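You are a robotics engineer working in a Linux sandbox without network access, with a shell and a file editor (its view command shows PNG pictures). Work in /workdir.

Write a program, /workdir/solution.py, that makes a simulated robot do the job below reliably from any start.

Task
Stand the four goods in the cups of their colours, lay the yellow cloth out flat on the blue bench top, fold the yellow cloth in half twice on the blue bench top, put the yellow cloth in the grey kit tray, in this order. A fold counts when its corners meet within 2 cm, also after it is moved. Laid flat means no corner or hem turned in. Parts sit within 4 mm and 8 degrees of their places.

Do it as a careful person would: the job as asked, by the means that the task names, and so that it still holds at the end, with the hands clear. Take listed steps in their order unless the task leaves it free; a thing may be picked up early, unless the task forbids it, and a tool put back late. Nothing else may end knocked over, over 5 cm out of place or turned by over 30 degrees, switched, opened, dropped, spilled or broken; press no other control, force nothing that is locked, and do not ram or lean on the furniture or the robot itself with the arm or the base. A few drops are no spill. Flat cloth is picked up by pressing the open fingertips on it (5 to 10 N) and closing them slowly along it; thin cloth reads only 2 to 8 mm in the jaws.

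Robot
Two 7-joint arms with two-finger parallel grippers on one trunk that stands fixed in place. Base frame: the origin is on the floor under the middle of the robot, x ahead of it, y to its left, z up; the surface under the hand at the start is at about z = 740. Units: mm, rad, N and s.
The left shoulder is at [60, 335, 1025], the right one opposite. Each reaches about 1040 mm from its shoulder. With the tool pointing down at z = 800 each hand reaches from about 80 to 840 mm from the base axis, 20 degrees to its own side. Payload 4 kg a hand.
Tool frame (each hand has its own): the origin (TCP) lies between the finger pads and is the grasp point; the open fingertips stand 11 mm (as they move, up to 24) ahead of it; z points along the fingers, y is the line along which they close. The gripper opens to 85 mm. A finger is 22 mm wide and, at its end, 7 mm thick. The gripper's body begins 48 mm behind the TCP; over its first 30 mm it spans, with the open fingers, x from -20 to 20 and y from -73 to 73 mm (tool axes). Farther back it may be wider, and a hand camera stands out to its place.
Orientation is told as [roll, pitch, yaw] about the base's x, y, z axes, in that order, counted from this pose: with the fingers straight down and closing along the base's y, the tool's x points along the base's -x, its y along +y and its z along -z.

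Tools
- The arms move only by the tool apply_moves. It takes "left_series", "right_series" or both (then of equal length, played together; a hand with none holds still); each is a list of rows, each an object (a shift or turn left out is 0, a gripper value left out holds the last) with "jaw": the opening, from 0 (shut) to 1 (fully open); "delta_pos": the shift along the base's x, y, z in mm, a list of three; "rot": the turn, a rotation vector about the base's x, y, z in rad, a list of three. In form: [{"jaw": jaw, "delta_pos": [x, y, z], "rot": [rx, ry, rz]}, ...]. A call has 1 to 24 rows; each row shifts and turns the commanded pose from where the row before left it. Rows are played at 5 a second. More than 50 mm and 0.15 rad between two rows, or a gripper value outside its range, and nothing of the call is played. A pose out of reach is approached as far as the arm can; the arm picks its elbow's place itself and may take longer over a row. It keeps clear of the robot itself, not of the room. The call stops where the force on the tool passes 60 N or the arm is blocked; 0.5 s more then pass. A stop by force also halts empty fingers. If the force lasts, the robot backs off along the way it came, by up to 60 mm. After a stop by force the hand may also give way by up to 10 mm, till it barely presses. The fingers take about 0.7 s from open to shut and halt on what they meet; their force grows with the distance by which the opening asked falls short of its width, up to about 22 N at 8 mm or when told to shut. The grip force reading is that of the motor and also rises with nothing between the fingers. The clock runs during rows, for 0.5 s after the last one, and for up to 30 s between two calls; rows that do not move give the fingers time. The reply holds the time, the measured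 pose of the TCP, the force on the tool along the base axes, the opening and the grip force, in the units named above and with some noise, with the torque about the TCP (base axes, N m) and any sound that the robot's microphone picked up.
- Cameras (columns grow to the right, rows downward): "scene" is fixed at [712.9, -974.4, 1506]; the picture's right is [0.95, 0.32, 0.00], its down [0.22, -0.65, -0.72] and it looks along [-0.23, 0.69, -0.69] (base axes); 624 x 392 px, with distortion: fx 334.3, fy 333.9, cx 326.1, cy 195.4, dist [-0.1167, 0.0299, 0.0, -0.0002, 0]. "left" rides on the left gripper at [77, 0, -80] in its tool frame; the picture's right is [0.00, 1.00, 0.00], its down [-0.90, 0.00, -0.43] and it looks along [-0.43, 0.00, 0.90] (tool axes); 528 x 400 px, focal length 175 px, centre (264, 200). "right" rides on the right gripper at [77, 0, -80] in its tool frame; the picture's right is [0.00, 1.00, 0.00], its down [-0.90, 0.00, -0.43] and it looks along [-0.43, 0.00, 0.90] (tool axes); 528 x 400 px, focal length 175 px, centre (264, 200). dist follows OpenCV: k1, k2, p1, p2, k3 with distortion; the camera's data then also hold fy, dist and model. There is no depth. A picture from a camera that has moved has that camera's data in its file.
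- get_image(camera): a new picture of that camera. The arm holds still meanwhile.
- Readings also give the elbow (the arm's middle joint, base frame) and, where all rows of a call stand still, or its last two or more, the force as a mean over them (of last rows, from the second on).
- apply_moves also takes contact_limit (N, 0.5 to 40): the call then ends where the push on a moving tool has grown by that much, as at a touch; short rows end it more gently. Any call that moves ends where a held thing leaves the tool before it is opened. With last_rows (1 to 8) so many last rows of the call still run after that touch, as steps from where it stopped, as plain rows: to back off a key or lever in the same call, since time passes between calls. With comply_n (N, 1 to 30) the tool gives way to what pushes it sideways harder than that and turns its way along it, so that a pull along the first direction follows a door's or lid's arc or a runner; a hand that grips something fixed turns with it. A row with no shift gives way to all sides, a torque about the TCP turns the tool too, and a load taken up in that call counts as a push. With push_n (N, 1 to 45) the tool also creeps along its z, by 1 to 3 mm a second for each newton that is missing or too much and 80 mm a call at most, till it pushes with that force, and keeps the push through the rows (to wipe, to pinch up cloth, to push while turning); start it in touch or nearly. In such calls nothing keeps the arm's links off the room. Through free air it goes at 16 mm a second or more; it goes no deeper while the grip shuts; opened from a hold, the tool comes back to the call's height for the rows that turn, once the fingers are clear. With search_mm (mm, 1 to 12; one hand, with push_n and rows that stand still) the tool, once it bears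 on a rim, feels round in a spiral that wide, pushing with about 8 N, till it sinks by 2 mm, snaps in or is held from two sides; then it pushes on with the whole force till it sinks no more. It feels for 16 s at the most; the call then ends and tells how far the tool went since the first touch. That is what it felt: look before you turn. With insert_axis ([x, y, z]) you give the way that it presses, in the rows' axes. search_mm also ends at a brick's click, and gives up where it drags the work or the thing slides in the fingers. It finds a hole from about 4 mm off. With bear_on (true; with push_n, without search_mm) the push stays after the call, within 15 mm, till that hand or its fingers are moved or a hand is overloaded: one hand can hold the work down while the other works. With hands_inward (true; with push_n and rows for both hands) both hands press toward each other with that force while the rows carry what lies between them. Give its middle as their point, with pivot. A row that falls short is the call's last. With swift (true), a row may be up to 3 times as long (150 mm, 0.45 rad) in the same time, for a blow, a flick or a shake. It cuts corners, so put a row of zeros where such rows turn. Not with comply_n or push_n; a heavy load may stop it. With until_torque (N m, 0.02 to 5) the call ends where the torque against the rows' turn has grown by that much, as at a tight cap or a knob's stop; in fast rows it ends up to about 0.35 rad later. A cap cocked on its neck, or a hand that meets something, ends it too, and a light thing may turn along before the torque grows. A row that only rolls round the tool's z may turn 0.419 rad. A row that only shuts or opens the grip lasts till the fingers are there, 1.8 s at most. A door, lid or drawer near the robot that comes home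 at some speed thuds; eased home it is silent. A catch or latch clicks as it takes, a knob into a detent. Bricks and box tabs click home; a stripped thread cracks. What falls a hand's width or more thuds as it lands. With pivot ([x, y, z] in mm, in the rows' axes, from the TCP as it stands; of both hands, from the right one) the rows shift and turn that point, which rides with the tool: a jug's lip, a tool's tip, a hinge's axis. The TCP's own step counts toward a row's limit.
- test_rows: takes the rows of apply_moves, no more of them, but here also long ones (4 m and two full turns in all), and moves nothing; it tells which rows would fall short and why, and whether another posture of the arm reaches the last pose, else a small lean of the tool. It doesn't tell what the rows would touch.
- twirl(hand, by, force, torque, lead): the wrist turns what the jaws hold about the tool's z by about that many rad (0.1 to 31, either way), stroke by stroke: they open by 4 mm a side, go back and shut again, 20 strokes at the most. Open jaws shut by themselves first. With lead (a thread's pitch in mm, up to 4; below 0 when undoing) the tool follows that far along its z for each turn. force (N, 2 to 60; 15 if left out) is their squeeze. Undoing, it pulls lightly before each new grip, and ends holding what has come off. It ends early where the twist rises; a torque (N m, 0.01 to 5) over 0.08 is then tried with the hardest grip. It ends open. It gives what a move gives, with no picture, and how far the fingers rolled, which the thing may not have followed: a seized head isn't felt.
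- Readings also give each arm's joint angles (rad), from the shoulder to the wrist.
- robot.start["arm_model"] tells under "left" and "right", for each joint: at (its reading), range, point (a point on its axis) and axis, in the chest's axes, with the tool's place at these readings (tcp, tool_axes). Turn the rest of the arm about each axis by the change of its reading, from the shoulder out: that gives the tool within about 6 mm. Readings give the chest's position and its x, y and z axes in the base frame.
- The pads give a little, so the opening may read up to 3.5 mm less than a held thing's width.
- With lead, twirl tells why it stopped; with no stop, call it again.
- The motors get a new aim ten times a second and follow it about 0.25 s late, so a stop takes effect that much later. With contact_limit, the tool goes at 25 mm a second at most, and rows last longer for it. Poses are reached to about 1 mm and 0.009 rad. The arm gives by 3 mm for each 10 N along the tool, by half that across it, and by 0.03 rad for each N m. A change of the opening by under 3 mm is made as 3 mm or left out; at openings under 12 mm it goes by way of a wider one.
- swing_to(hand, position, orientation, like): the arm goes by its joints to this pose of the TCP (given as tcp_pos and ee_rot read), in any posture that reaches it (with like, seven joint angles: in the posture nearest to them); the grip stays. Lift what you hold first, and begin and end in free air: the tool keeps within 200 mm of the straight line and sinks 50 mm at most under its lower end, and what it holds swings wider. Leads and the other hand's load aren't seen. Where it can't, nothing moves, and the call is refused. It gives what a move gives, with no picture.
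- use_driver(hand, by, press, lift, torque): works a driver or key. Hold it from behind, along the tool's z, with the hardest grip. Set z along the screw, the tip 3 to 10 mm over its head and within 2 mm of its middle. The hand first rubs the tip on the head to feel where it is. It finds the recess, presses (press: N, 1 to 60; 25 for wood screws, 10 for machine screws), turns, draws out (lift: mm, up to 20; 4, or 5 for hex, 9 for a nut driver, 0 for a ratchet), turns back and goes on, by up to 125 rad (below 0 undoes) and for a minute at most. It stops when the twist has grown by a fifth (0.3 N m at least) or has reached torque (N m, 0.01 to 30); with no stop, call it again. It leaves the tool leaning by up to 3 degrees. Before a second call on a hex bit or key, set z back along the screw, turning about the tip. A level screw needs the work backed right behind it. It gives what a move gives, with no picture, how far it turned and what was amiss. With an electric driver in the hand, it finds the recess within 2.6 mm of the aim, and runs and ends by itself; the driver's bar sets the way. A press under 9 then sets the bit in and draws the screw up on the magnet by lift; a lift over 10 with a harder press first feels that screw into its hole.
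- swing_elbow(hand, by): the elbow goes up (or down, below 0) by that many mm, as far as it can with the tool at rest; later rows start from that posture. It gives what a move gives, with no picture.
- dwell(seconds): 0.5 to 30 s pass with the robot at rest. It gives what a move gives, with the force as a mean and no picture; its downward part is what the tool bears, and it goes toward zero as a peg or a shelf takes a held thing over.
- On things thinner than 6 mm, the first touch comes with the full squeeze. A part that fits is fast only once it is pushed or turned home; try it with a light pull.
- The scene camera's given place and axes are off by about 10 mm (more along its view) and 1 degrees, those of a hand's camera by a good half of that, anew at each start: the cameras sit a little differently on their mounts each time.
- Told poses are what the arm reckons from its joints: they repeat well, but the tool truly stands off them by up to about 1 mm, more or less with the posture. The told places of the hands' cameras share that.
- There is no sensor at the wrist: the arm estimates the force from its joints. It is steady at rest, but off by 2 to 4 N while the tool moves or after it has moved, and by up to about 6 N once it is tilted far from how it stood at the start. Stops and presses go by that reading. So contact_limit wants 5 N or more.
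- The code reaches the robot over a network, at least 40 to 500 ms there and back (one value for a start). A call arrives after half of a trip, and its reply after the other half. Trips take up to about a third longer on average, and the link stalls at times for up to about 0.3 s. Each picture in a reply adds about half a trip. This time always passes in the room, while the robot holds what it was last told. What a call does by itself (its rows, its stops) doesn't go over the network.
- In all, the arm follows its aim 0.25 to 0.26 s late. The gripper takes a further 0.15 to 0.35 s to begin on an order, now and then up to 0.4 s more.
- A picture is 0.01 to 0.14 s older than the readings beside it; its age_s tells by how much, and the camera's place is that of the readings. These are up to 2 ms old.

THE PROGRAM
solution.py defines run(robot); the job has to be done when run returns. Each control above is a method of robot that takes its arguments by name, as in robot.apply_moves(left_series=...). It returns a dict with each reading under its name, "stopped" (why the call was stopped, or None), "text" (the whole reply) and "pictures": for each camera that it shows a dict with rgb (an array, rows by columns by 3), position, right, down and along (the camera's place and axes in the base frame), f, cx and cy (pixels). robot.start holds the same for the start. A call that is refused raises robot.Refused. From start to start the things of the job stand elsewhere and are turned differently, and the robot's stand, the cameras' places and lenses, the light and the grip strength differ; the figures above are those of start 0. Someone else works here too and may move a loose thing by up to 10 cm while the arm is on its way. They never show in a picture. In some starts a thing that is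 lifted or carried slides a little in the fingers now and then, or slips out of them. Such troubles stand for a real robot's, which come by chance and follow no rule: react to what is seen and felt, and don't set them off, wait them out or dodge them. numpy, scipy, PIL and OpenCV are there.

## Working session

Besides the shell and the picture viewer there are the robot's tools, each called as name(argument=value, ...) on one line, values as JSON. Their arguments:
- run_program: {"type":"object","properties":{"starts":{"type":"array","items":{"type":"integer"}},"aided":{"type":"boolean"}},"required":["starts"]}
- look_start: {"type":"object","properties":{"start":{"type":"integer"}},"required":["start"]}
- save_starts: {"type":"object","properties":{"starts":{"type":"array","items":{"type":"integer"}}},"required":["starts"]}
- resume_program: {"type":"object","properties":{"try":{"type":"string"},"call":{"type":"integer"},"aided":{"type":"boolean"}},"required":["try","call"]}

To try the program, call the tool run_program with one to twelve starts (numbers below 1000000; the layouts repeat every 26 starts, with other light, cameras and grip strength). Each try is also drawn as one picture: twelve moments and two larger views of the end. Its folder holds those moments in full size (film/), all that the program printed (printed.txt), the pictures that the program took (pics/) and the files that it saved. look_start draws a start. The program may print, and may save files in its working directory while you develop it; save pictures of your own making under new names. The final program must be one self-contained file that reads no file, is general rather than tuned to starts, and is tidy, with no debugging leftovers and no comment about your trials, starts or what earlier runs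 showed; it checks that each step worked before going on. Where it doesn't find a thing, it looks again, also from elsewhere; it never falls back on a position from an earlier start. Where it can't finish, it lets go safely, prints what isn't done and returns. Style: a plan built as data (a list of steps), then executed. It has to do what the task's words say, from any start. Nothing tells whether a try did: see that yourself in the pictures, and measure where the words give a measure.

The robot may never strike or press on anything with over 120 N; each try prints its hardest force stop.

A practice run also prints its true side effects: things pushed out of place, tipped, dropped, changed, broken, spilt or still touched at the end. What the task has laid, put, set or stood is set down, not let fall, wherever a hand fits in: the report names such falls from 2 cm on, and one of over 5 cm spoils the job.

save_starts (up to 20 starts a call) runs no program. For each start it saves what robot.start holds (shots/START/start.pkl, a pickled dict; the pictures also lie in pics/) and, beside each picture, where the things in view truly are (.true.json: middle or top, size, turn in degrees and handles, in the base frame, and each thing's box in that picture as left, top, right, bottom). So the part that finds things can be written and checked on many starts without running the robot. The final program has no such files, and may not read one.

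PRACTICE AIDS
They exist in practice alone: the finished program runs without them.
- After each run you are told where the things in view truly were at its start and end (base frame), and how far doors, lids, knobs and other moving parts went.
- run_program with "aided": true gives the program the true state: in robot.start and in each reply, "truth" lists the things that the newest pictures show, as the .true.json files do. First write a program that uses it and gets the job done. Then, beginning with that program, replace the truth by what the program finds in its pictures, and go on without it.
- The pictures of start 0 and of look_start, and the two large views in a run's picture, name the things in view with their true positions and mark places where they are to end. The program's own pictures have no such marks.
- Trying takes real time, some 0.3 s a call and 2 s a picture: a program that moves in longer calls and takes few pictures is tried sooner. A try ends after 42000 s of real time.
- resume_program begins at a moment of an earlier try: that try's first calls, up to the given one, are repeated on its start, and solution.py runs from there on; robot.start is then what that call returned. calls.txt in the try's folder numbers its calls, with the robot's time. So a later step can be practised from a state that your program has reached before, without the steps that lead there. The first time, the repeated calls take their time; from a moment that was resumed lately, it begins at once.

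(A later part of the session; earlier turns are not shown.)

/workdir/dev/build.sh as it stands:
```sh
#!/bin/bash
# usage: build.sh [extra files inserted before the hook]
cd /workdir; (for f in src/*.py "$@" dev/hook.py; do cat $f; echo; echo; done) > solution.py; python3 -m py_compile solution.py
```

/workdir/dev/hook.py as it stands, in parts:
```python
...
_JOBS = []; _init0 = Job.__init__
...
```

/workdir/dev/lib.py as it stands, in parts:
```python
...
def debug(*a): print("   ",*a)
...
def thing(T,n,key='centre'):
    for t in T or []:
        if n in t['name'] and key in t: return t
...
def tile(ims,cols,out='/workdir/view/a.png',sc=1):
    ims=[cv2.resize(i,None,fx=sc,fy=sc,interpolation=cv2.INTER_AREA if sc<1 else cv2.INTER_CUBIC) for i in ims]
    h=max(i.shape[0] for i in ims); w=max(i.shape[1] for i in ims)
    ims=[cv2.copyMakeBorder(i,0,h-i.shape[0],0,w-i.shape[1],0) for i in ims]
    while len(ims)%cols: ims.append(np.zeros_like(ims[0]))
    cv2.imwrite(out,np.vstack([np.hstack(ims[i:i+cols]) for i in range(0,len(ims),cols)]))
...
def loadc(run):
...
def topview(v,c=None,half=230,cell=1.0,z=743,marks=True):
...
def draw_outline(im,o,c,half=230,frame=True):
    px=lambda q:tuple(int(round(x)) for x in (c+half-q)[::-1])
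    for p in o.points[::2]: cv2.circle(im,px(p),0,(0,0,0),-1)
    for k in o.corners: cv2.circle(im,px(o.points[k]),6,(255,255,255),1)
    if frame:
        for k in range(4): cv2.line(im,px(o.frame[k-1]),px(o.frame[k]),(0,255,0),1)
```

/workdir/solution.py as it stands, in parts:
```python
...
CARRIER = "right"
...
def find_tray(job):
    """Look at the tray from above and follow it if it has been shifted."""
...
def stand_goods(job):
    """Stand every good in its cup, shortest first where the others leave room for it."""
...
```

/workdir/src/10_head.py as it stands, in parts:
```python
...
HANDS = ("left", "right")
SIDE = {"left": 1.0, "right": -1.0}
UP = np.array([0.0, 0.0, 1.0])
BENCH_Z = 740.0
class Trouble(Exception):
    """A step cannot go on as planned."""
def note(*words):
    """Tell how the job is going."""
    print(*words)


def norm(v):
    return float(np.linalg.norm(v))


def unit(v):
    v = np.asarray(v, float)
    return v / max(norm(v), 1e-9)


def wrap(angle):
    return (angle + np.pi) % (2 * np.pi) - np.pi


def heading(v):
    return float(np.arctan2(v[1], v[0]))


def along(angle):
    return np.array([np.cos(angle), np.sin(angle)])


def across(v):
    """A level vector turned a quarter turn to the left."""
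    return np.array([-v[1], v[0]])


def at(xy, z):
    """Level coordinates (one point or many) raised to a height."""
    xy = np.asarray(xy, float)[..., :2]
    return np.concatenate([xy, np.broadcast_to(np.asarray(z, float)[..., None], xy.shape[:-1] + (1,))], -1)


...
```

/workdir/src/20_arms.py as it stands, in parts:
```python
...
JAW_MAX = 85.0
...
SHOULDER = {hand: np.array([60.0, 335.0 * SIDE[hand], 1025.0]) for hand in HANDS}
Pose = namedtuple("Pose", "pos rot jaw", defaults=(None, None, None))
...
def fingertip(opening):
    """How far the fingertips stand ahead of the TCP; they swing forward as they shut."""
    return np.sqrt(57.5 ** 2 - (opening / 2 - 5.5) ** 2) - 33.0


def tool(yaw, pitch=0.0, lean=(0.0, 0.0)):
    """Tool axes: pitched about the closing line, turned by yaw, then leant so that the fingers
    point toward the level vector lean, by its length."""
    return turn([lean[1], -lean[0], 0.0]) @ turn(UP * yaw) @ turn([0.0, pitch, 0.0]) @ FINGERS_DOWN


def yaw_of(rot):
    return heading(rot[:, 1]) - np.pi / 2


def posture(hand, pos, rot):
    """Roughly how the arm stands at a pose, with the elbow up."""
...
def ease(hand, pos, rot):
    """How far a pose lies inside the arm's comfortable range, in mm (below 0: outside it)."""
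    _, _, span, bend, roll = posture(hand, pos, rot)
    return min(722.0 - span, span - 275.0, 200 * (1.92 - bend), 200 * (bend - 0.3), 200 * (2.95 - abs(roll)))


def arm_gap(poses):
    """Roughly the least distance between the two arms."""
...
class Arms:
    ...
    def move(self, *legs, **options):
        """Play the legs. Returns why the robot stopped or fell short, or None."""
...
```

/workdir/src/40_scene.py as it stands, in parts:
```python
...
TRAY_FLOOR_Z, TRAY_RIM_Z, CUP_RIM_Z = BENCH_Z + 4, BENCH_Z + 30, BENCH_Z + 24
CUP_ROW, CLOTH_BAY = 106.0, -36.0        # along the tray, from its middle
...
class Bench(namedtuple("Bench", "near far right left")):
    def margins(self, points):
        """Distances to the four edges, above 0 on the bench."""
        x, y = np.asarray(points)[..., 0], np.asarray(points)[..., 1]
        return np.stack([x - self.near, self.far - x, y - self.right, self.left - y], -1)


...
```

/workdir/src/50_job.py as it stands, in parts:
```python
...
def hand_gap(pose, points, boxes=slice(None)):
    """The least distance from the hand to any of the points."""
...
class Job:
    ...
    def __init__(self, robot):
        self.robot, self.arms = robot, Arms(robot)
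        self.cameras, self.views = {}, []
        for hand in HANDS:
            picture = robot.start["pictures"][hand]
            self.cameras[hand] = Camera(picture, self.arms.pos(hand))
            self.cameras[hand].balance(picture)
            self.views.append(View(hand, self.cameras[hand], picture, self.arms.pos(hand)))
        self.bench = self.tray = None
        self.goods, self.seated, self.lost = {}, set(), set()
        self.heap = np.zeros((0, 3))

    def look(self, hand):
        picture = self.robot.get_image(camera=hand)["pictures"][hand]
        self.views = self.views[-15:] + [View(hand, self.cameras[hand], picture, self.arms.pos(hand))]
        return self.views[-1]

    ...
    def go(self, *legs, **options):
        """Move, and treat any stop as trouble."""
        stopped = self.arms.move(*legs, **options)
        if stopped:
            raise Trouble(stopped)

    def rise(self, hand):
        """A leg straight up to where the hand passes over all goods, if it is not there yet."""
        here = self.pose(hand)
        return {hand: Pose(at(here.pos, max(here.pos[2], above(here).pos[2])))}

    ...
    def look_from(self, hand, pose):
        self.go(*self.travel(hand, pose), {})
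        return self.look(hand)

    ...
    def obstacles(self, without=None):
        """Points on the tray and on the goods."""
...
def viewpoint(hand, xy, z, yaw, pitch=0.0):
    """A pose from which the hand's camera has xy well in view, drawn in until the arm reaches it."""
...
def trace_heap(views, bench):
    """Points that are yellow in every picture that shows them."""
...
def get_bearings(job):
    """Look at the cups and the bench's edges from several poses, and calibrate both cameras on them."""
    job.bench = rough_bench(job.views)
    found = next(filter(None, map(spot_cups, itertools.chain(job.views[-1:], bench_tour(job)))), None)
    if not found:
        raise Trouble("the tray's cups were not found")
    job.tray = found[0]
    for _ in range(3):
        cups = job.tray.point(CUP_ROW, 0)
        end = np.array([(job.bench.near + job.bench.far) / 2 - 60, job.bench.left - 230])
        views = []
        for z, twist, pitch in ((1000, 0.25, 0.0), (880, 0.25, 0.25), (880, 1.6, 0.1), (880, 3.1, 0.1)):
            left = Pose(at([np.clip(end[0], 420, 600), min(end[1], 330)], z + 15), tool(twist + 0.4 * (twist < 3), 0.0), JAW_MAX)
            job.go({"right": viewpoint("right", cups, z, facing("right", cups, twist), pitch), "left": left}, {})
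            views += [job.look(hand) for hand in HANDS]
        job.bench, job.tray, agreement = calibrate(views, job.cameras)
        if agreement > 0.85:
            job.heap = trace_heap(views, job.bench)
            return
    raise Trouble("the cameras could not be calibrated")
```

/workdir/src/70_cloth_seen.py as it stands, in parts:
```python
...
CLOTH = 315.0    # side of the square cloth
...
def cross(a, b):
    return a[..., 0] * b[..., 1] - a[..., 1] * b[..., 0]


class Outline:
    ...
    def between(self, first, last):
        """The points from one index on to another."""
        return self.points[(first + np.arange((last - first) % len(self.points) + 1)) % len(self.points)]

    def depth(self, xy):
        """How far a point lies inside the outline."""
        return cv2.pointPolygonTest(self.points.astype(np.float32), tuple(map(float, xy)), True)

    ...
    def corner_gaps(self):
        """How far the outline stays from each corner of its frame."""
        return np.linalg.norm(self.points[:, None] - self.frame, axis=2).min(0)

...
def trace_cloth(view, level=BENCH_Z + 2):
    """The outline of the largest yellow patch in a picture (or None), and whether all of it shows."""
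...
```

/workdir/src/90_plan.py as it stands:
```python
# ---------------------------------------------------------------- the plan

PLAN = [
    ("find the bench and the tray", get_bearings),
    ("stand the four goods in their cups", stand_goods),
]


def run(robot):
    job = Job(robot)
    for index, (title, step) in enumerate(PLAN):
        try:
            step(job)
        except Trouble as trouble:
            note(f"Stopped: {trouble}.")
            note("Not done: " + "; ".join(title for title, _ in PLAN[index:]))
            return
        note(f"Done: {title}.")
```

```bash
cd /workdir; cat > src/72_cloth_hands.py <<'E'
# ---------------------------------------------------------------- handling the cloth

# The fingers close across the yaw, from the opening, while the hand shifts by the level vector draw.
Grip = namedtuple("Grip", "xy yaw opening draw", defaults=(np.zeros(2),))
# A straight pull that lays hanging cloth down; the heading points from the right hand to the left one.
Lay = namedtuple("Lay", "end direction heading travel")

PARKED = {"left": Pose(np.array([330.0, 380.0, 1020.0]), tool(np.pi), JAW_MAX),
          "right": Pose(np.array([380.0, -420.0, 1020.0]), tool(-2.2), JAW_MAX)}


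def reaching(hand, tip, yaw, jaw=0.0, splay=np.zeros(2), level=False):
    """The pose with the fingertips at tip, leant away from the shoulder as far as the arm requires;
    if level, only in the way that keeps both fingertips at one height."""
    outward = unit((tip - SHOULDER[hand])[:2])
    if level:
        outward = along(yaw) * np.copysign(1.0, along(yaw) @ outward)
    for lean in np.arange(0.0, 0.6 if level else 1.2, 0.04):
        rot = tool(yaw, 0.0, splay + lean * outward)
        pos = tip - rot[:, 2] * fingertip(jaw)
        arm = posture(hand, pos, rot)
        if arm.span < 714 and arm.bend < 1.88:
            break
    return Pose(pos, rot, jaw)


def slant(pose):
    return float(np.arccos(np.clip(-pose.rot[2, 2], -1, 1)))


def overhead(xy, distance):
    """A pose from which the left hand's camera sees what lies round xy, clear of its own fingers."""
    for lean in np.arange(0.0, 0.7, 0.05):
        rot = tool(np.pi, 0.0, lean * unit(xy - SHOULDER["left"][:2]))
        pose = Pose(at(xy, BENCH_Z) - rot @ np.array([77 - 0.1 * distance, 0, distance - 80]), rot, JAW_MAX)
        if ease("left", pose.pos, rot) > 0:
            break
    return pose


def see_cloth(job, xy):
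    """The whole outline of the cloth, which is expected round xy."""
    job.go({**job.rise("left"), **job.rise("right")})
    bench = job.bench
    places = [np.array([(bench.near + bench.far) / 2 - 60, y]) for y in (bench.left - 300, bench.left - 550, bench.left - 750)]
    outline = None
    for distance in (420, 460, 500, 500, 500, 500):
        xy = np.clip(xy, [300, -200], [720, bench.left - 200])
        job.go({"left": overhead(xy, distance), "right": PARKED["right"]}, {})
        outline, whole = trace_cloth(job.look("left"))
        if whole:
            return outline
        if not outline and not places:
            break
        xy = outline.middle if outline else places.pop(0)
    if not outline:
        raise Trouble("the cloth was not found")
    return outline


def plan_lay(job, headings, span, width, travels, signs=(1, -1), near=None):
    """The lay that has room on the bench and is easiest to reach; near names a point to end close to."""
    bench = job.bench
    ends = np.stack(np.meshgrid(np.arange(max(bench.near, 255), bench.far, 10.0), np.arange(-200, 420, 10.0)), -1).reshape(-1, 2)
    border = np.array([(a, b) for a in np.linspace(0, 1, 6) for b in np.linspace(-0.5, 0.5, 5) if a in (0, 1) or abs(b) == 0.5])
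    options = []
    for angle, sign, travel in itertools.product(headings, signs, travels):
        line, direction = along(angle), sign * across(along(angle))
        swept = ends[:, None] + (15 - border[:, :1] * (travel + 15)) * direction + border[:, 1:] * width * line
        room = np.minimum((bench.margins(swept) - [12, 60, 12, 130]).min(2), job.tray.distance(swept) - 35).min(1)
        cost = 4 * np.maximum(-room, 0) + 0.6 * (max(travels) - travel)
        for hand, (back, easy) in itertools.product(HANDS, ((0, 690), (travel, 790))):
            tips = ends - back * direction + SIDE[hand] * span / 2 * line
            distance = np.linalg.norm(tips - SHOULDER[hand][:2], axis=1)
            cost += (0.5 * np.maximum(distance - easy, 0) + 0.04 * distance) * (1 if span else 0.3)
            cost += 2 * np.maximum(260 - tips[:, 0], 0)
        if near is not None:
            cost += 0.25 * np.linalg.norm(ends - near, axis=1)
        options.append((cost.min(), Lay(ends[cost.argmin()], direction, angle, travel)))
    return min(options, key=lambda option: option[0])[1]


class Hold:
    """Grips for one hand or both, and the poses in which the hands carry the cloth by them."""

    def __init__(self, grips, splay=0.0):
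        self.grips, self.splay = grips, splay
        tips = {hand: grip.xy + grip.draw for hand, grip in grips.items()}
        line = tips["left"] - tips["right"] if len(grips) == 2 else np.zeros(2)
        self.middle, self.span = np.mean(list(tips.values()), 0), norm(line)
        self.heading = np.pi / 2 + wrap(heading(line) - np.pi / 2)

    def poses(self, middle, height, angle, jaw=0.0, wider=0.0, level=False):
        return {hand: reaching(hand, at(middle + SIDE[hand] * (self.span + wider) / 2 * along(angle), BENCH_Z + height),
                               grip.yaw + angle - self.heading, jaw, -SIDE[hand] * self.splay * along(angle), level)
                for hand, grip in self.grips.items()}

    def open_poses(self, height):
        return {hand: reaching(hand, at(grip.xy, BENCH_Z + height), grip.yaw, grip.opening,
                               -SIDE[hand] * self.splay * along(self.heading), level=True)
                for hand, grip in self.grips.items()}

    def comfort(self, lay):
        """How well the arms can take these grips and end the lay with them; below 0 they cannot."""
        stages = self.open_poses(5), self.poses(lay.end, 10, lay.heading)
        comforts = [ease(hand, pose.pos, pose.rot) for poses in stages for hand, pose in poses.items()]
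        comforts += [2 * arm_gap(poses) for poses in stages if len(poses) == 2]
        return min(comforts) + 0.02 * np.minimum(comforts, 150).mean()


def best_hold(grips, lay_for, splay=0.0):
    """Share two grips out to the hands, or give one to the left, and turn each hand the way that suits it best.
    Returns the hold, its lay and their comfort."""
    options = []
    for order in itertools.permutations(grips):
        hold = Hold(dict(zip(HANDS, order)), splay)
        if abs(hold.heading - np.pi / 2) < 1.9:
            lay = lay_for(hold)
            for flips in itertools.product((0, np.pi), repeat=len(grips)):
                turned = Hold({hand: grip._replace(yaw=grip.yaw + flip) for hand, grip, flip in zip(HANDS, order, flips)}, splay)
                options.append((turned, lay, turned.comfort(lay)))
    return max(options, key=lambda option: option[2])


def holding(job):
    return [hand for hand in HANDS if 0.7 < job.arms.opening(hand) < 18]


def pinch(job, hold, floor=0.0):
    """Press the open fingertips on the cloth and close them along it."""
    arms, grips = job.arms, hold.grips
    apart = {hand: at(SIDE[hand] * 50 * along(hold.heading) * (len(grips) - 1), 0.0) for hand in grips}
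    job.go({**job.rise("left"), **job.rise("right")},
           {**PARKED, **{hand: pose._replace(pos=pose.pos + apart[hand]) for hand, pose in hold.open_poses(floor + 150).items()}},
           hold.open_poses(floor + 45))
    down = {hand: pose._replace(pos=pose.pos + 11 * np.sin(slant(pose)) * UP) for hand, pose in hold.open_poses(floor + 5).items()}
    job.go({**down, "step": 22})
    rows = int(np.ceil(max(grip.opening for grip in grips.values()) / 13))
    shares = np.r_[np.linspace(0, 1, rows + 1), 1, 1]
    job.go(*({hand: Pose(arms.pos(hand) + share * at(grip.draw, 0.0), None, (1 - share) * grip.opening)
              for hand, grip in grips.items()} for share in shares), push_n=7.0)
    debug("pinched", [arms.opening(hand) for hand in grips], [arms.tip(hand)[2] for hand in grips], [slant(p) for p in down.values()])
    if set(holding(job)) != set(grips):
        raise Trouble("the fingers missed the cloth")


def hang_and_lay(job, hold, lay, length, last_height):
    """Lift the cloth, of which this length hangs down, and pull it along the lay while lowering it, at first
    so gently that the bench draws its lower edge back."""
    def leg(back, height, step=30, **options):
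        return {**hold.poses(lay.end - back * lay.direction, height, lay.heading, **options), "step": step}

    start = lay.end - lay.travel * lay.direction
    legs = [{**hold.poses(hold.middle, 50, hold.heading, level=True), "step": 25}]
    for share in np.linspace(0, 1, 5)[1:]:
        legs.append({**hold.poses(hold.middle + share ** 2 * (start - hold.middle), 50 + (length - 25) * min(1.5 * share, 1),
                                  hold.heading + share * (lay.heading - hold.heading)), "step": 40})
    job.go(*legs, {"rows": 2})
    debug_look(job, hold, "hanging")
    run_up = max(lay.travel - length + 10, 0.22 * lay.travel)
    job.go(leg(lay.travel - run_up, length - 18), leg((lay.travel - run_up + 35) / 2, length / 2 + 5),
           leg(35, 28, level=True), leg(0, last_height, 20, level=True))
    if set(holding(job)) != set(hold.grips):
        raise Trouble("the cloth slipped out of the fingers")


def open_hands(job, shifts, opening):
    """Open the fingers while the hands shift by their level vectors, and lift them off."""
    here = {hand: job.arms.pos(hand) for hand in shifts}
    legs = [{hand: Pose(here[hand] + share * at(shift, 0.0), None, share * opening) for hand, shift in shifts.items()}
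            for share in (1 / 3, 2 / 3, 1, 1)]
    job.go(*legs, {**{hand: Pose(here[hand] + at(1.3 * shift, 70.0)) for hand, shift in shifts.items()}, "step": 24})


def free_hands(job):
    """Set down whatever cloth the hands still hold, where the bench is clear, and open them."""
    hands = holding(job)
    empty = [hand for hand in HANDS if hand not in hands]
    if empty:
        job.arms.move({hand: Pose(jaw=45.0) for hand in empty}, {}, {hand: job.rise(hand)[hand] for hand in empty},
                      {hand: PARKED[hand] for hand in empty})
    if hands:
        hold = Hold({hand: Grip(job.arms.tip(hand)[:2], yaw_of(job.arms.rot(hand)), 0.0) for hand in hands}, 0.15)
        lay = plan_lay(job, [np.pi / 2], 200, 300, [250], signs=[1])
        height = max(job.arms.tip(hands[0])[2] - BENCH_Z, 40)
        job.arms.move(hold.poses(hold.middle, height, hold.heading), hold.poses(lay.end - 200 * lay.direction, height, hold.heading),
                      {**hold.poses(lay.end, 20, hold.heading), "step": 30})
        open_hands(job, {hand: np.zeros(2) for hand in hands}, 45.0)
E
cat > src/74_spread.py <<'E'
# ---------------------------------------------------------------- spreading the cloth

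def is_flat(outline):
    debug("flat?", outline.spread, outline.sides, outline.corner_gaps, outline.raggedness)
    return (outline.spread > 0.94 and np.abs(outline.sides - CLOTH).max() < 14 and outline.corner_gaps.max() < 14
            and outline.raggedness < 11)


def tip_grip(outline, index):
    """A grip that closes across a tip of the outline."""
    tip = outline.points[index]
    flanks = outline.points[(index + np.r_[-22:-8, 9:23]) % len(outline.points)]
    inward = unit(flanks.mean(0) - tip)
    return Grip(tip + 26 * inward, heading(inward), 48.0)


def corner_grip(outline, index, partner):
    """A grip at a corner that closes along the edge toward the partner corner, with the inner finger at rest."""
    if outline.angles(30.0)[index] < 1.15:
        return tip_grip(outline, index)
    corner, opening = outline.points[index], VAR["w"]
    edge = unit(outline.points[partner] - corner)
    inward = across(edge) * np.sign(cross(edge, outline.middle - corner))
    xy = corner + edge * (opening / 2 + VAR["flap"]) + 11 * inward
    for _ in range(20):
        inner, outer = (outline.depth(xy + side * opening / 2 * edge) for side in (1, -1))
        if inner < 8:
            xy = xy + 1.5 * inward
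        elif outer < VAR["flap"] - 1:
            xy = xy + 1.5 * edge
    return Grip(xy, heading(inward), opening, opening / 2 * edge)


def edge_pairs(outline, lay):
    """Pairs of corners, as (cost, first, second), ordered by how much they look like the ends of one of the
    cloth's own edges. What trailed in the last lay hung lowest, so it is a true corner."""
    points, angles = outline.points, outline.angles(30.0)
    ahead = points @ lay.direction - (points @ lay.direction).min() if lay else np.zeros(len(points))
    pairs = []
    for first, second in itertools.permutations(outline.corners, 2):
        chord = points[second] - points[first]
        offsets = cross(outline.between(first, second) - points[first], unit(chord))
        if 190 < norm(chord) < 345 and offsets.max() < 70:
            cost = max(CLOTH - 5 - norm(chord), 3 * (norm(chord) - CLOTH - 8), 0) / 25 + offsets.max() / 12 - offsets.min() / 25
            cost += np.maximum(np.abs(angles[[first, second]] - np.pi / 2) - 0.2, 0).sum() / 0.5
            pairs.append((cost + min(ahead[first], ahead[second]) / 15, first, second))
    return sorted(pairs)


def spreading_lay(job, outline, hold):
    """The lay for a hold by two hands: sideways on, with the cloth's body trailing."""
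    sign = -np.sign(cross(along(hold.heading), outline.middle - hold.middle))
    return plan_lay(job, [np.pi / 2], hold.span, max(hold.span, CLOTH), [400, 370, 340], [sign])


def next_hold(job, outline, last):
    """Choose how to lift the cloth next, given the last hold and its lay. Returns the hold, its lay and the
    length that will hang down."""
    hold, lay = last
    points, choices = outline.points, []
    ends = np.argsort(points @ lay.direction)[[0, -1]] if lay else None
    pairs = edge_pairs(outline, lay)[:3]
    debug("pairs", [(round(cost, 1), points[a].round(), points[b].round()) for cost, a, b in pairs])
    for cost, first, second in pairs:
        if cost < (9.0 if hold and len(hold.grips) == 2 else 1.5):
            choices.append([corner_grip(outline, first, second), corner_grip(outline, second, first)])
    if hold and len(hold.grips) == 1 and norm(points[ends[0]] - points[ends[1]]) > 270:
        choices.append([tip_grip(outline, end) for end in ends])
    for grips in choices:
        hold, new, comfort = best_hold(grips, lambda hold: spreading_lay(job, outline, hold))
        debug("comfort", comfort)
        if comfort > 0:
            return hold, new, 305 * min(1.0, 290 / hold.span)
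    tip = ends[0] if lay else np.argmax(np.linalg.norm(points - outline.middle, axis=1) - 12 * outline.angles(24.0))
    hold, new, _ = best_hold([tip_grip(outline, tip)], lambda _: plan_lay(job, [0.0], 0.0, 220, [490, 450, 410], [1]))
    return hold, new, 420.0


def release_corners(job, hold, lay):
    shifts = {hand: SIDE[hand] * norm(grip.draw) * along(lay.heading) for hand, grip in hold.grips.items()}
    open_hands(job, shifts, 56.0)


def spread_cloth(job):
    """Lift and lay the cloth, each time by better corners, until it lies flat."""
    last = None, None
    for _ in range(16):
        outline = see_cloth(job, job.cloth_place)
        job.cloth_place = outline.middle
        debug_tell(job, "seen", outline)
        if is_flat(outline):
            job.cloth = outline
            return
        hold, lay, length = next_hold(job, outline, last)
        debug_hold(hold, lay)
        try:
            pinch(job, hold)
            hang_and_lay(job, hold, lay, length, VAR["h"])
            release_corners(job, hold, lay)
            last, job.cloth_place = (hold, lay), lay.end - length / 2 * lay.direction
        except Trouble as trouble:
            note(f"The cloth needs another try: {trouble}.")
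            free_hands(job)
            last = None, None
    raise Trouble("the cloth does not lie flat")
E
cat > src/76_fold.py <<'E'
# ---------------------------------------------------------------- folding the cloth and stowing it

def side_middle(outline, k):
    """Where the outline crosses the line between the middles of its frame's side k and the opposite one,
    and the inward direction there."""
    middles = (outline.frame + np.roll(outline.frame, -1, 0)) / 2
    inward = unit(middles[(k + 2) % 4] - middles[k])
    offsets = outline.points - middles[k]
    close = (np.abs(cross(offsets, inward)) < 30) & (offsets @ inward < 60)
    return middles[k] + inward * (np.median(offsets[close] @ inward) if close.any() else 0.0), inward


def fold(job, k, inset, opening, splay, lay_for):
    """Lift the cloth by the middles of side k and the opposite one, so that it hangs in two equal halves,
    and lay it down like that."""
    grips = [Grip(point + inset * inward, heading(inward), opening)
             for point, inward in (side_middle(job.cloth, side % 4) for side in (k, k + 2))]
    hold, lay, comfort = best_hold(grips, lay_for, splay)
    debug("comfort", comfort)
    debug_hold(hold, lay)
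    if comfort < 0:
        raise Trouble("the cloth lies out of reach")
    pinch(job, hold)
    hang_and_lay(job, hold, lay, (CLOTH - opening) / 2, 9.0)
    open_hands(job, {hand: 28 * lay.direction for hand in HANDS}, 50.0)
    job.go({hand: Pose(job.arms.pos(hand) + at(SIDE[hand] * 50 * along(lay.heading), 50.0)) for hand in HANDS})
    job.cloth, job.crease = see_cloth(job, lay.end - 55 * lay.direction), lay.direction
    job.cloth_place = job.cloth.middle
    debug_tell(job, "folded", job.cloth)


def has_size(outline, length, width):
    sides = np.sort(outline.sides)
    debug("size?", outline.spread, outline.sides, outline.corner_gaps, outline.raggedness)
    return np.abs(sides - [width, width, length, length]).max() < 40


def fold_once(job):
    frame = job.cloth.frame
    k = int(abs(frame[1, 1] - frame[0, 1]) > abs(frame[2, 1] - frame[1, 1]))
    # Turned in the air by most of a quarter turn, the cloth lies right for both hands at the next fold.
    fold(job, k, 12.0, 44.0, 0.0, lambda hold: plan_lay(job, [0.35], hold.span, CLOTH, [270, 240]))
    if not has_size(job.cloth, CLOTH, CLOTH / 2):
        raise Trouble("the first fold is uneven")


def fold_again(job):
    near = job.tray.point(CLOTH_BAY, 0) + [60, 330]
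    fold(job, int(np.argmax(job.cloth.sides[:2])), 17.0, 82.0, 0.15,
         lambda hold: plan_lay(job, [np.pi / 2], hold.span, CLOTH / 2, [250, 220], near=near))
    if not has_size(job.cloth, CLOTH / 2, CLOTH / 2):
        raise Trouble("the second fold is uneven")


def stow_cloth(job):
    """Take the folded cloth by its crease and draw it over the tray's wall into its bay."""
    find_tray(job)
    edge, inward = min((side_middle(job.cloth, k) for k in range(4)), key=lambda side: side[1] @ job.crease)
    behind = 2 * (job.cloth.middle - edge) @ inward - 36
    start, bay = edge + 36 * inward, job.tray.point(CLOTH_BAY, 0)
    entry = across(along(job.tray.yaw))
    entry = entry * np.sign(entry @ (bay - start))
    controls = np.array([start, start - 110 * inward, bay - 260 * entry, bay - 130 * entry])
    shares = np.linspace(0, 1, 13)[1:, None]
    curve = np.hstack([(1 - shares) ** 3, 3 * (1 - shares) ** 2 * shares, 3 * (1 - shares) * shares ** 2, shares ** 3]) @ controls
    last = (behind - 36) / 2
    way = [(xy, min(norm(xy - start) * 1.5, 95.0)) for xy in curve]
    way += [(bay - 80 * entry, 90.0), (bay + (last - 30) * entry, 30.0), (bay + last * entry, 13.0)]
    tail, angles = start + behind * inward, [heading(-inward)]
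    for xy, _ in way:
        angles.append(angles[-1] + wrap(heading(xy - tail) - angles[-1]))
        tail = xy - 0.7 * behind * along(angles[-1])
    angles[-2:] = [angles[-1] + wrap(heading(entry) - angles[-1])] * 2
    options = []
    for twist in (np.pi / 2, -np.pi / 2):
        hold = Hold({CARRIER: Grip(edge + 8 * inward, angles[0] + twist, 56.0, 28 * inward)})
        poses = [reaching(CARRIER, at(xy, BENCH_Z + z), angle + twist) for (xy, z), angle in zip(way, angles[1:])]
        comfort = min(ease(CARRIER, pose.pos, pose.rot) for pose in poses + [hold.open_poses(5)[CARRIER]])
        options.append((min(comfort, hand_gap(poses[-1], job.obstacles()) - 10), hold, poses))
    comfort, hold, poses = max(options, key=lambda option: option[0])
    debug("comfort", [option[0] for option in options])
    pinch(job, hold, floor=3.0)
    legs = [{CARRIER: pose, "step": 25} for pose in poses]
    job.go(*legs[:4]); debug_look(job, hold, "towing")
    job.go(*legs[4:]); debug_look(job, hold, "towed")
    open_hands(job, {CARRIER: 20 * entry}, 40.0)
    job.cloth, whole = trace_cloth(job.look_from(CARRIER, viewpoint(CARRIER, bay + [40, 0], 930.0, 0.0)), TRAY_FLOOR_Z + 5)
    debug_tell(job, "stowed", job.cloth)
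E
cat > exp/dbg.py <<'E'
# ======== dev helpers for the cloth stage
import os
_LIMIT = 700
VAR = dict(w=40.0, flap=5.0, h=12.0)
def truth(job):
    for e in _LOG[::-1]:
        for t in e[1].get('truth') or []:
            if 'own_corners' in t: return t
def debug_tell(job, label, outline=None):
    t = truth(job)
    if not t: note(label, 'call', len(_LOG) - 1); return
    c = np.array(t['own_corners'])
    d = [norm(c[k] - c[(k + 1) % 4]) for k in range(4)] + [norm(c[0] - c[2]), norm(c[1] - c[3])]
    note(label, 'call', len(_LOG) - 1, c.astype(int).tolist(), np.round(d).astype(int).tolist(), 'open', t['lies_open'], 'top', t['top_z'])
def debug_look(job, hold, label):
    job.look(next(iter(hold.grips))); debug_tell(job, label)
def debug_hold(hold, lay):
    note('hold', len(_LOG) - 1, {h: [*np.round(g.xy, 1).tolist(), round(float(g.yaw), 2), g.opening] for h, g in hold.grips.items()}, 'span', hold.span, 'lay', lay.end, lay.direction, lay.travel)
E
python3 - <<'E'
p='/workdir/src/50_job.py'; s=open(p).read()
s=s.replace('''        self.heap = np.zeros((0, 3))

''','''        self.heap = np.zeros((0, 3))
        self.cloth = self.crease = None      # the cloth's outline, and the side of it that is its last fold
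        self.cloth_place = np.array([500.0, 200.0])

''',1)
s=s.replace('''            job.heap = trace_heap(views, job.bench)
''','''            job.heap = trace_heap(views, job.bench)
            if len(job.heap):
                job.cloth_place = job.heap[:, :2].mean(0)
''')
open(p,'w').write(s)
p='/workdir/src/90_plan.py'; s=open(p).read()
s=s.replace('''stand_goods),
''','''stand_goods),
    ("lay the cloth out flat", spread_cloth),
    ("fold the cloth in half", fold_once),
    ("fold the cloth in half again", fold_again),
    ("put the cloth in the tray", stow_cloth),
''')
open(p,'w').write(s)
E
cat > exp/v1.py <<'E'
import random
_R = random.Random(os.urandom(8))
_next_hold = next_hold
def next_hold(job, outline, last):
    VAR.update(flap=_R.choice([4.0, 9.0]), kind=_R.choice(['air', 'press', 'pull', 'high']))
    VAR['h'] = dict(air=13.0, press=16.0, pull=20.0, high=30.0)[VAR['kind']]
    note('var', VAR)
    return _next_hold(job, outline, last)
_release = release_corners
def release_corners(job, hold, lay):
    edge = len(hold.grips) == 2 and any(norm(g.draw) > 0 for g in hold.grips.values())
    job.edge_lays = getattr(job, 'edge_lays', 0) + edge
    def pose(height, wider, jaw=0.0): return hold.poses(lay.end, height, lay.heading, jaw, wider, True)
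    if not edge or VAR['kind'] == 'air': return _release(job, hold, lay)
    if VAR['kind'] == 'press':
        tilt = 11 * np.sin(max(slant(p) for p in pose(0, 0).values()))
        job.go({**pose(3 + tilt, -20), 'rows': 3}, {**pose(-0.5 + tilt, -20), 'rows': 2}, *[pose(-0.5 + tilt, -20 + 1.2 * j, j) for j in (10, 20, 30, 40, 52, 52)], {})
        job.go({**pose(70, 45, 52), 'step': 24})
    if VAR['kind'] == 'pull':
        job.arms.move({**pose(18, 28), 'rows': 3}); open_hands(job, {h: SIDE[h] * 20 * along(lay.heading) for h in HANDS}, 56.0)
    if VAR['kind'] == 'high':
        open_hands(job, {h: SIDE[h] * 8 * along(lay.heading) for h in HANDS}, 70.0)
_is_flat = is_flat
def is_flat(outline):
    ok = _is_flat(outline); n = getattr(_JOBS[0], 'edge_lays', 0)
    return (ok and n >= 3) or (n >= 5 and outline.spread > 0.88)
def soft_goods(job):
    try: stand_goods(job)
    except Trouble as t: note('goods failed', t)
PLAN[1] = ('goods', soft_goods)
E
dev/build.sh exp/dbg.py exp/v1.py; cat > dev/t_policy.py <<'E'
import sys,re; sys.path.insert(0,'/workdir/dev'); from lib import *
VAR=dict(w=40.0,flap=5.0,h=12.0)
class J: pass
ims=[]
for run in ['010_start0','010_start1','010_start2','010_start7','010_start15','010_start10']:
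    L,cams,V,b,t=loadc(run); txt=open(f'/workdir/runs/{run}/dbg.txt').read(); job=J(); job.bench,job.tray=b,t
    print(run,np.array(b),np.array(t))
    for args in (([0.0],0.0,220,[490,450,410],[1]),([np.pi/2],230,315,[400,370,340],[1]),([np.pi/2],230,315,[400,370,340],[-1]),([0.35],291,315,[270,240]),([np.pi/2],121,157,[250,220],(1,-1),t.point(CLOTH_BAY,0)+[60,330])):
        t0=time.time(); l=plan_lay(job,*args); print('  ',l.end,l.direction,l.travel,'%.2f'%(time.time()-t0))
    for lab in ('heap','triangle','flat'):
        for m in re.findall(r'## %s call (\d+)'%lab,txt):
            v=[v for v in V if v.i<=int(m)][-1]; o,whole=trace_cloth(v)
            last=(None,None) if lab=='heap' else (Hold({h:Grip(np.array([0,SIDE[h]*100.]),0,0) for h in HANDS}),Lay(None,np.array([1.,0]),0,0))
            t0=time.time(); hold,lay,length=next_hold(job,o,last); print(lab,hold.span,hold.heading,lay,'%.2f'%(time.time()-t0))
            c=np.array(thing(v.truth,'cloth')['centre'][:2]); im=topview(v); draw_outline(im,o,c,frame=False); draw_grips(im,hold.grips,c); ims.append(im)
tile(ims,6,sc=0.62)
E
cat >> dev/lib.py <<'E'
def draw_grips(im,grips,c,half=230):
    for h,g in grips.items():
        a=along(g.yaw); n=across(a)
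        for s in (-1,1):
            q=np.array([g.xy+a*u+n*s*(g.opening/2+w) for u,w in ((-11,0),(11,0),(11,7),(-11,7))])
            cv2.polylines(im,[np.round((c+half-q)[:,::-1]).astype(np.int32)],True,(0,0,255) if h=='right' else (255,0,0),2)
E
python3 dev/t_policy.py 2>&1 | cut -c1-200
```

```text
010_start0 [ 266.51  845.62 -606.    494.03] [ 465.21 -345.05   -0.  ]
   [396.51 290.  ] [-0.  1.] 490 0.03
   [296.51   0.  ] [-1.  0.] 400 0.03
   [686.51   0.  ] [ 1. -0.] 400 0.03
   [436.51 110.  ] [-0.34  0.94] 270 0.04
   [536.51 -10.  ] [ 1. -0.] 250 0.04
    pairs [(np.float64(5.9), array([651.,  67.]), array([510., 246.])), (np.float64(8.0), array([459., 213.]), array([597.,  12.])), (np.float64(8.5), array([651.,  67.]), array([459., 213.]))]
heap 0.0 0.0 Lay(end=array([396.51, 290.  ]), direction=array([-0.,  1.]), heading=0.0, travel=490) 0.04
    pairs [(np.float64(3.2), array([600., 180.]), array([379.,  21.])), (np.float64(4.9), array([612., 162.]), array([379.,  21.]))]
Traceback (most recent call last):
  File "/workdir/dev/t_policy.py", line 14, in <module>
    t0=time.time(); hold,lay,length=next_hold(job,o,last); print(lab,hold.span,hold.heading,lay,'%.2f'%(time.time()-t0))
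                                    ~~~~~~~~~^^^^^^^^^^^^
  File "sol", line 1685, in next_hold
  File "sol", line 1640, in corner_grip
NameError: name 'VAR' is not defined
```

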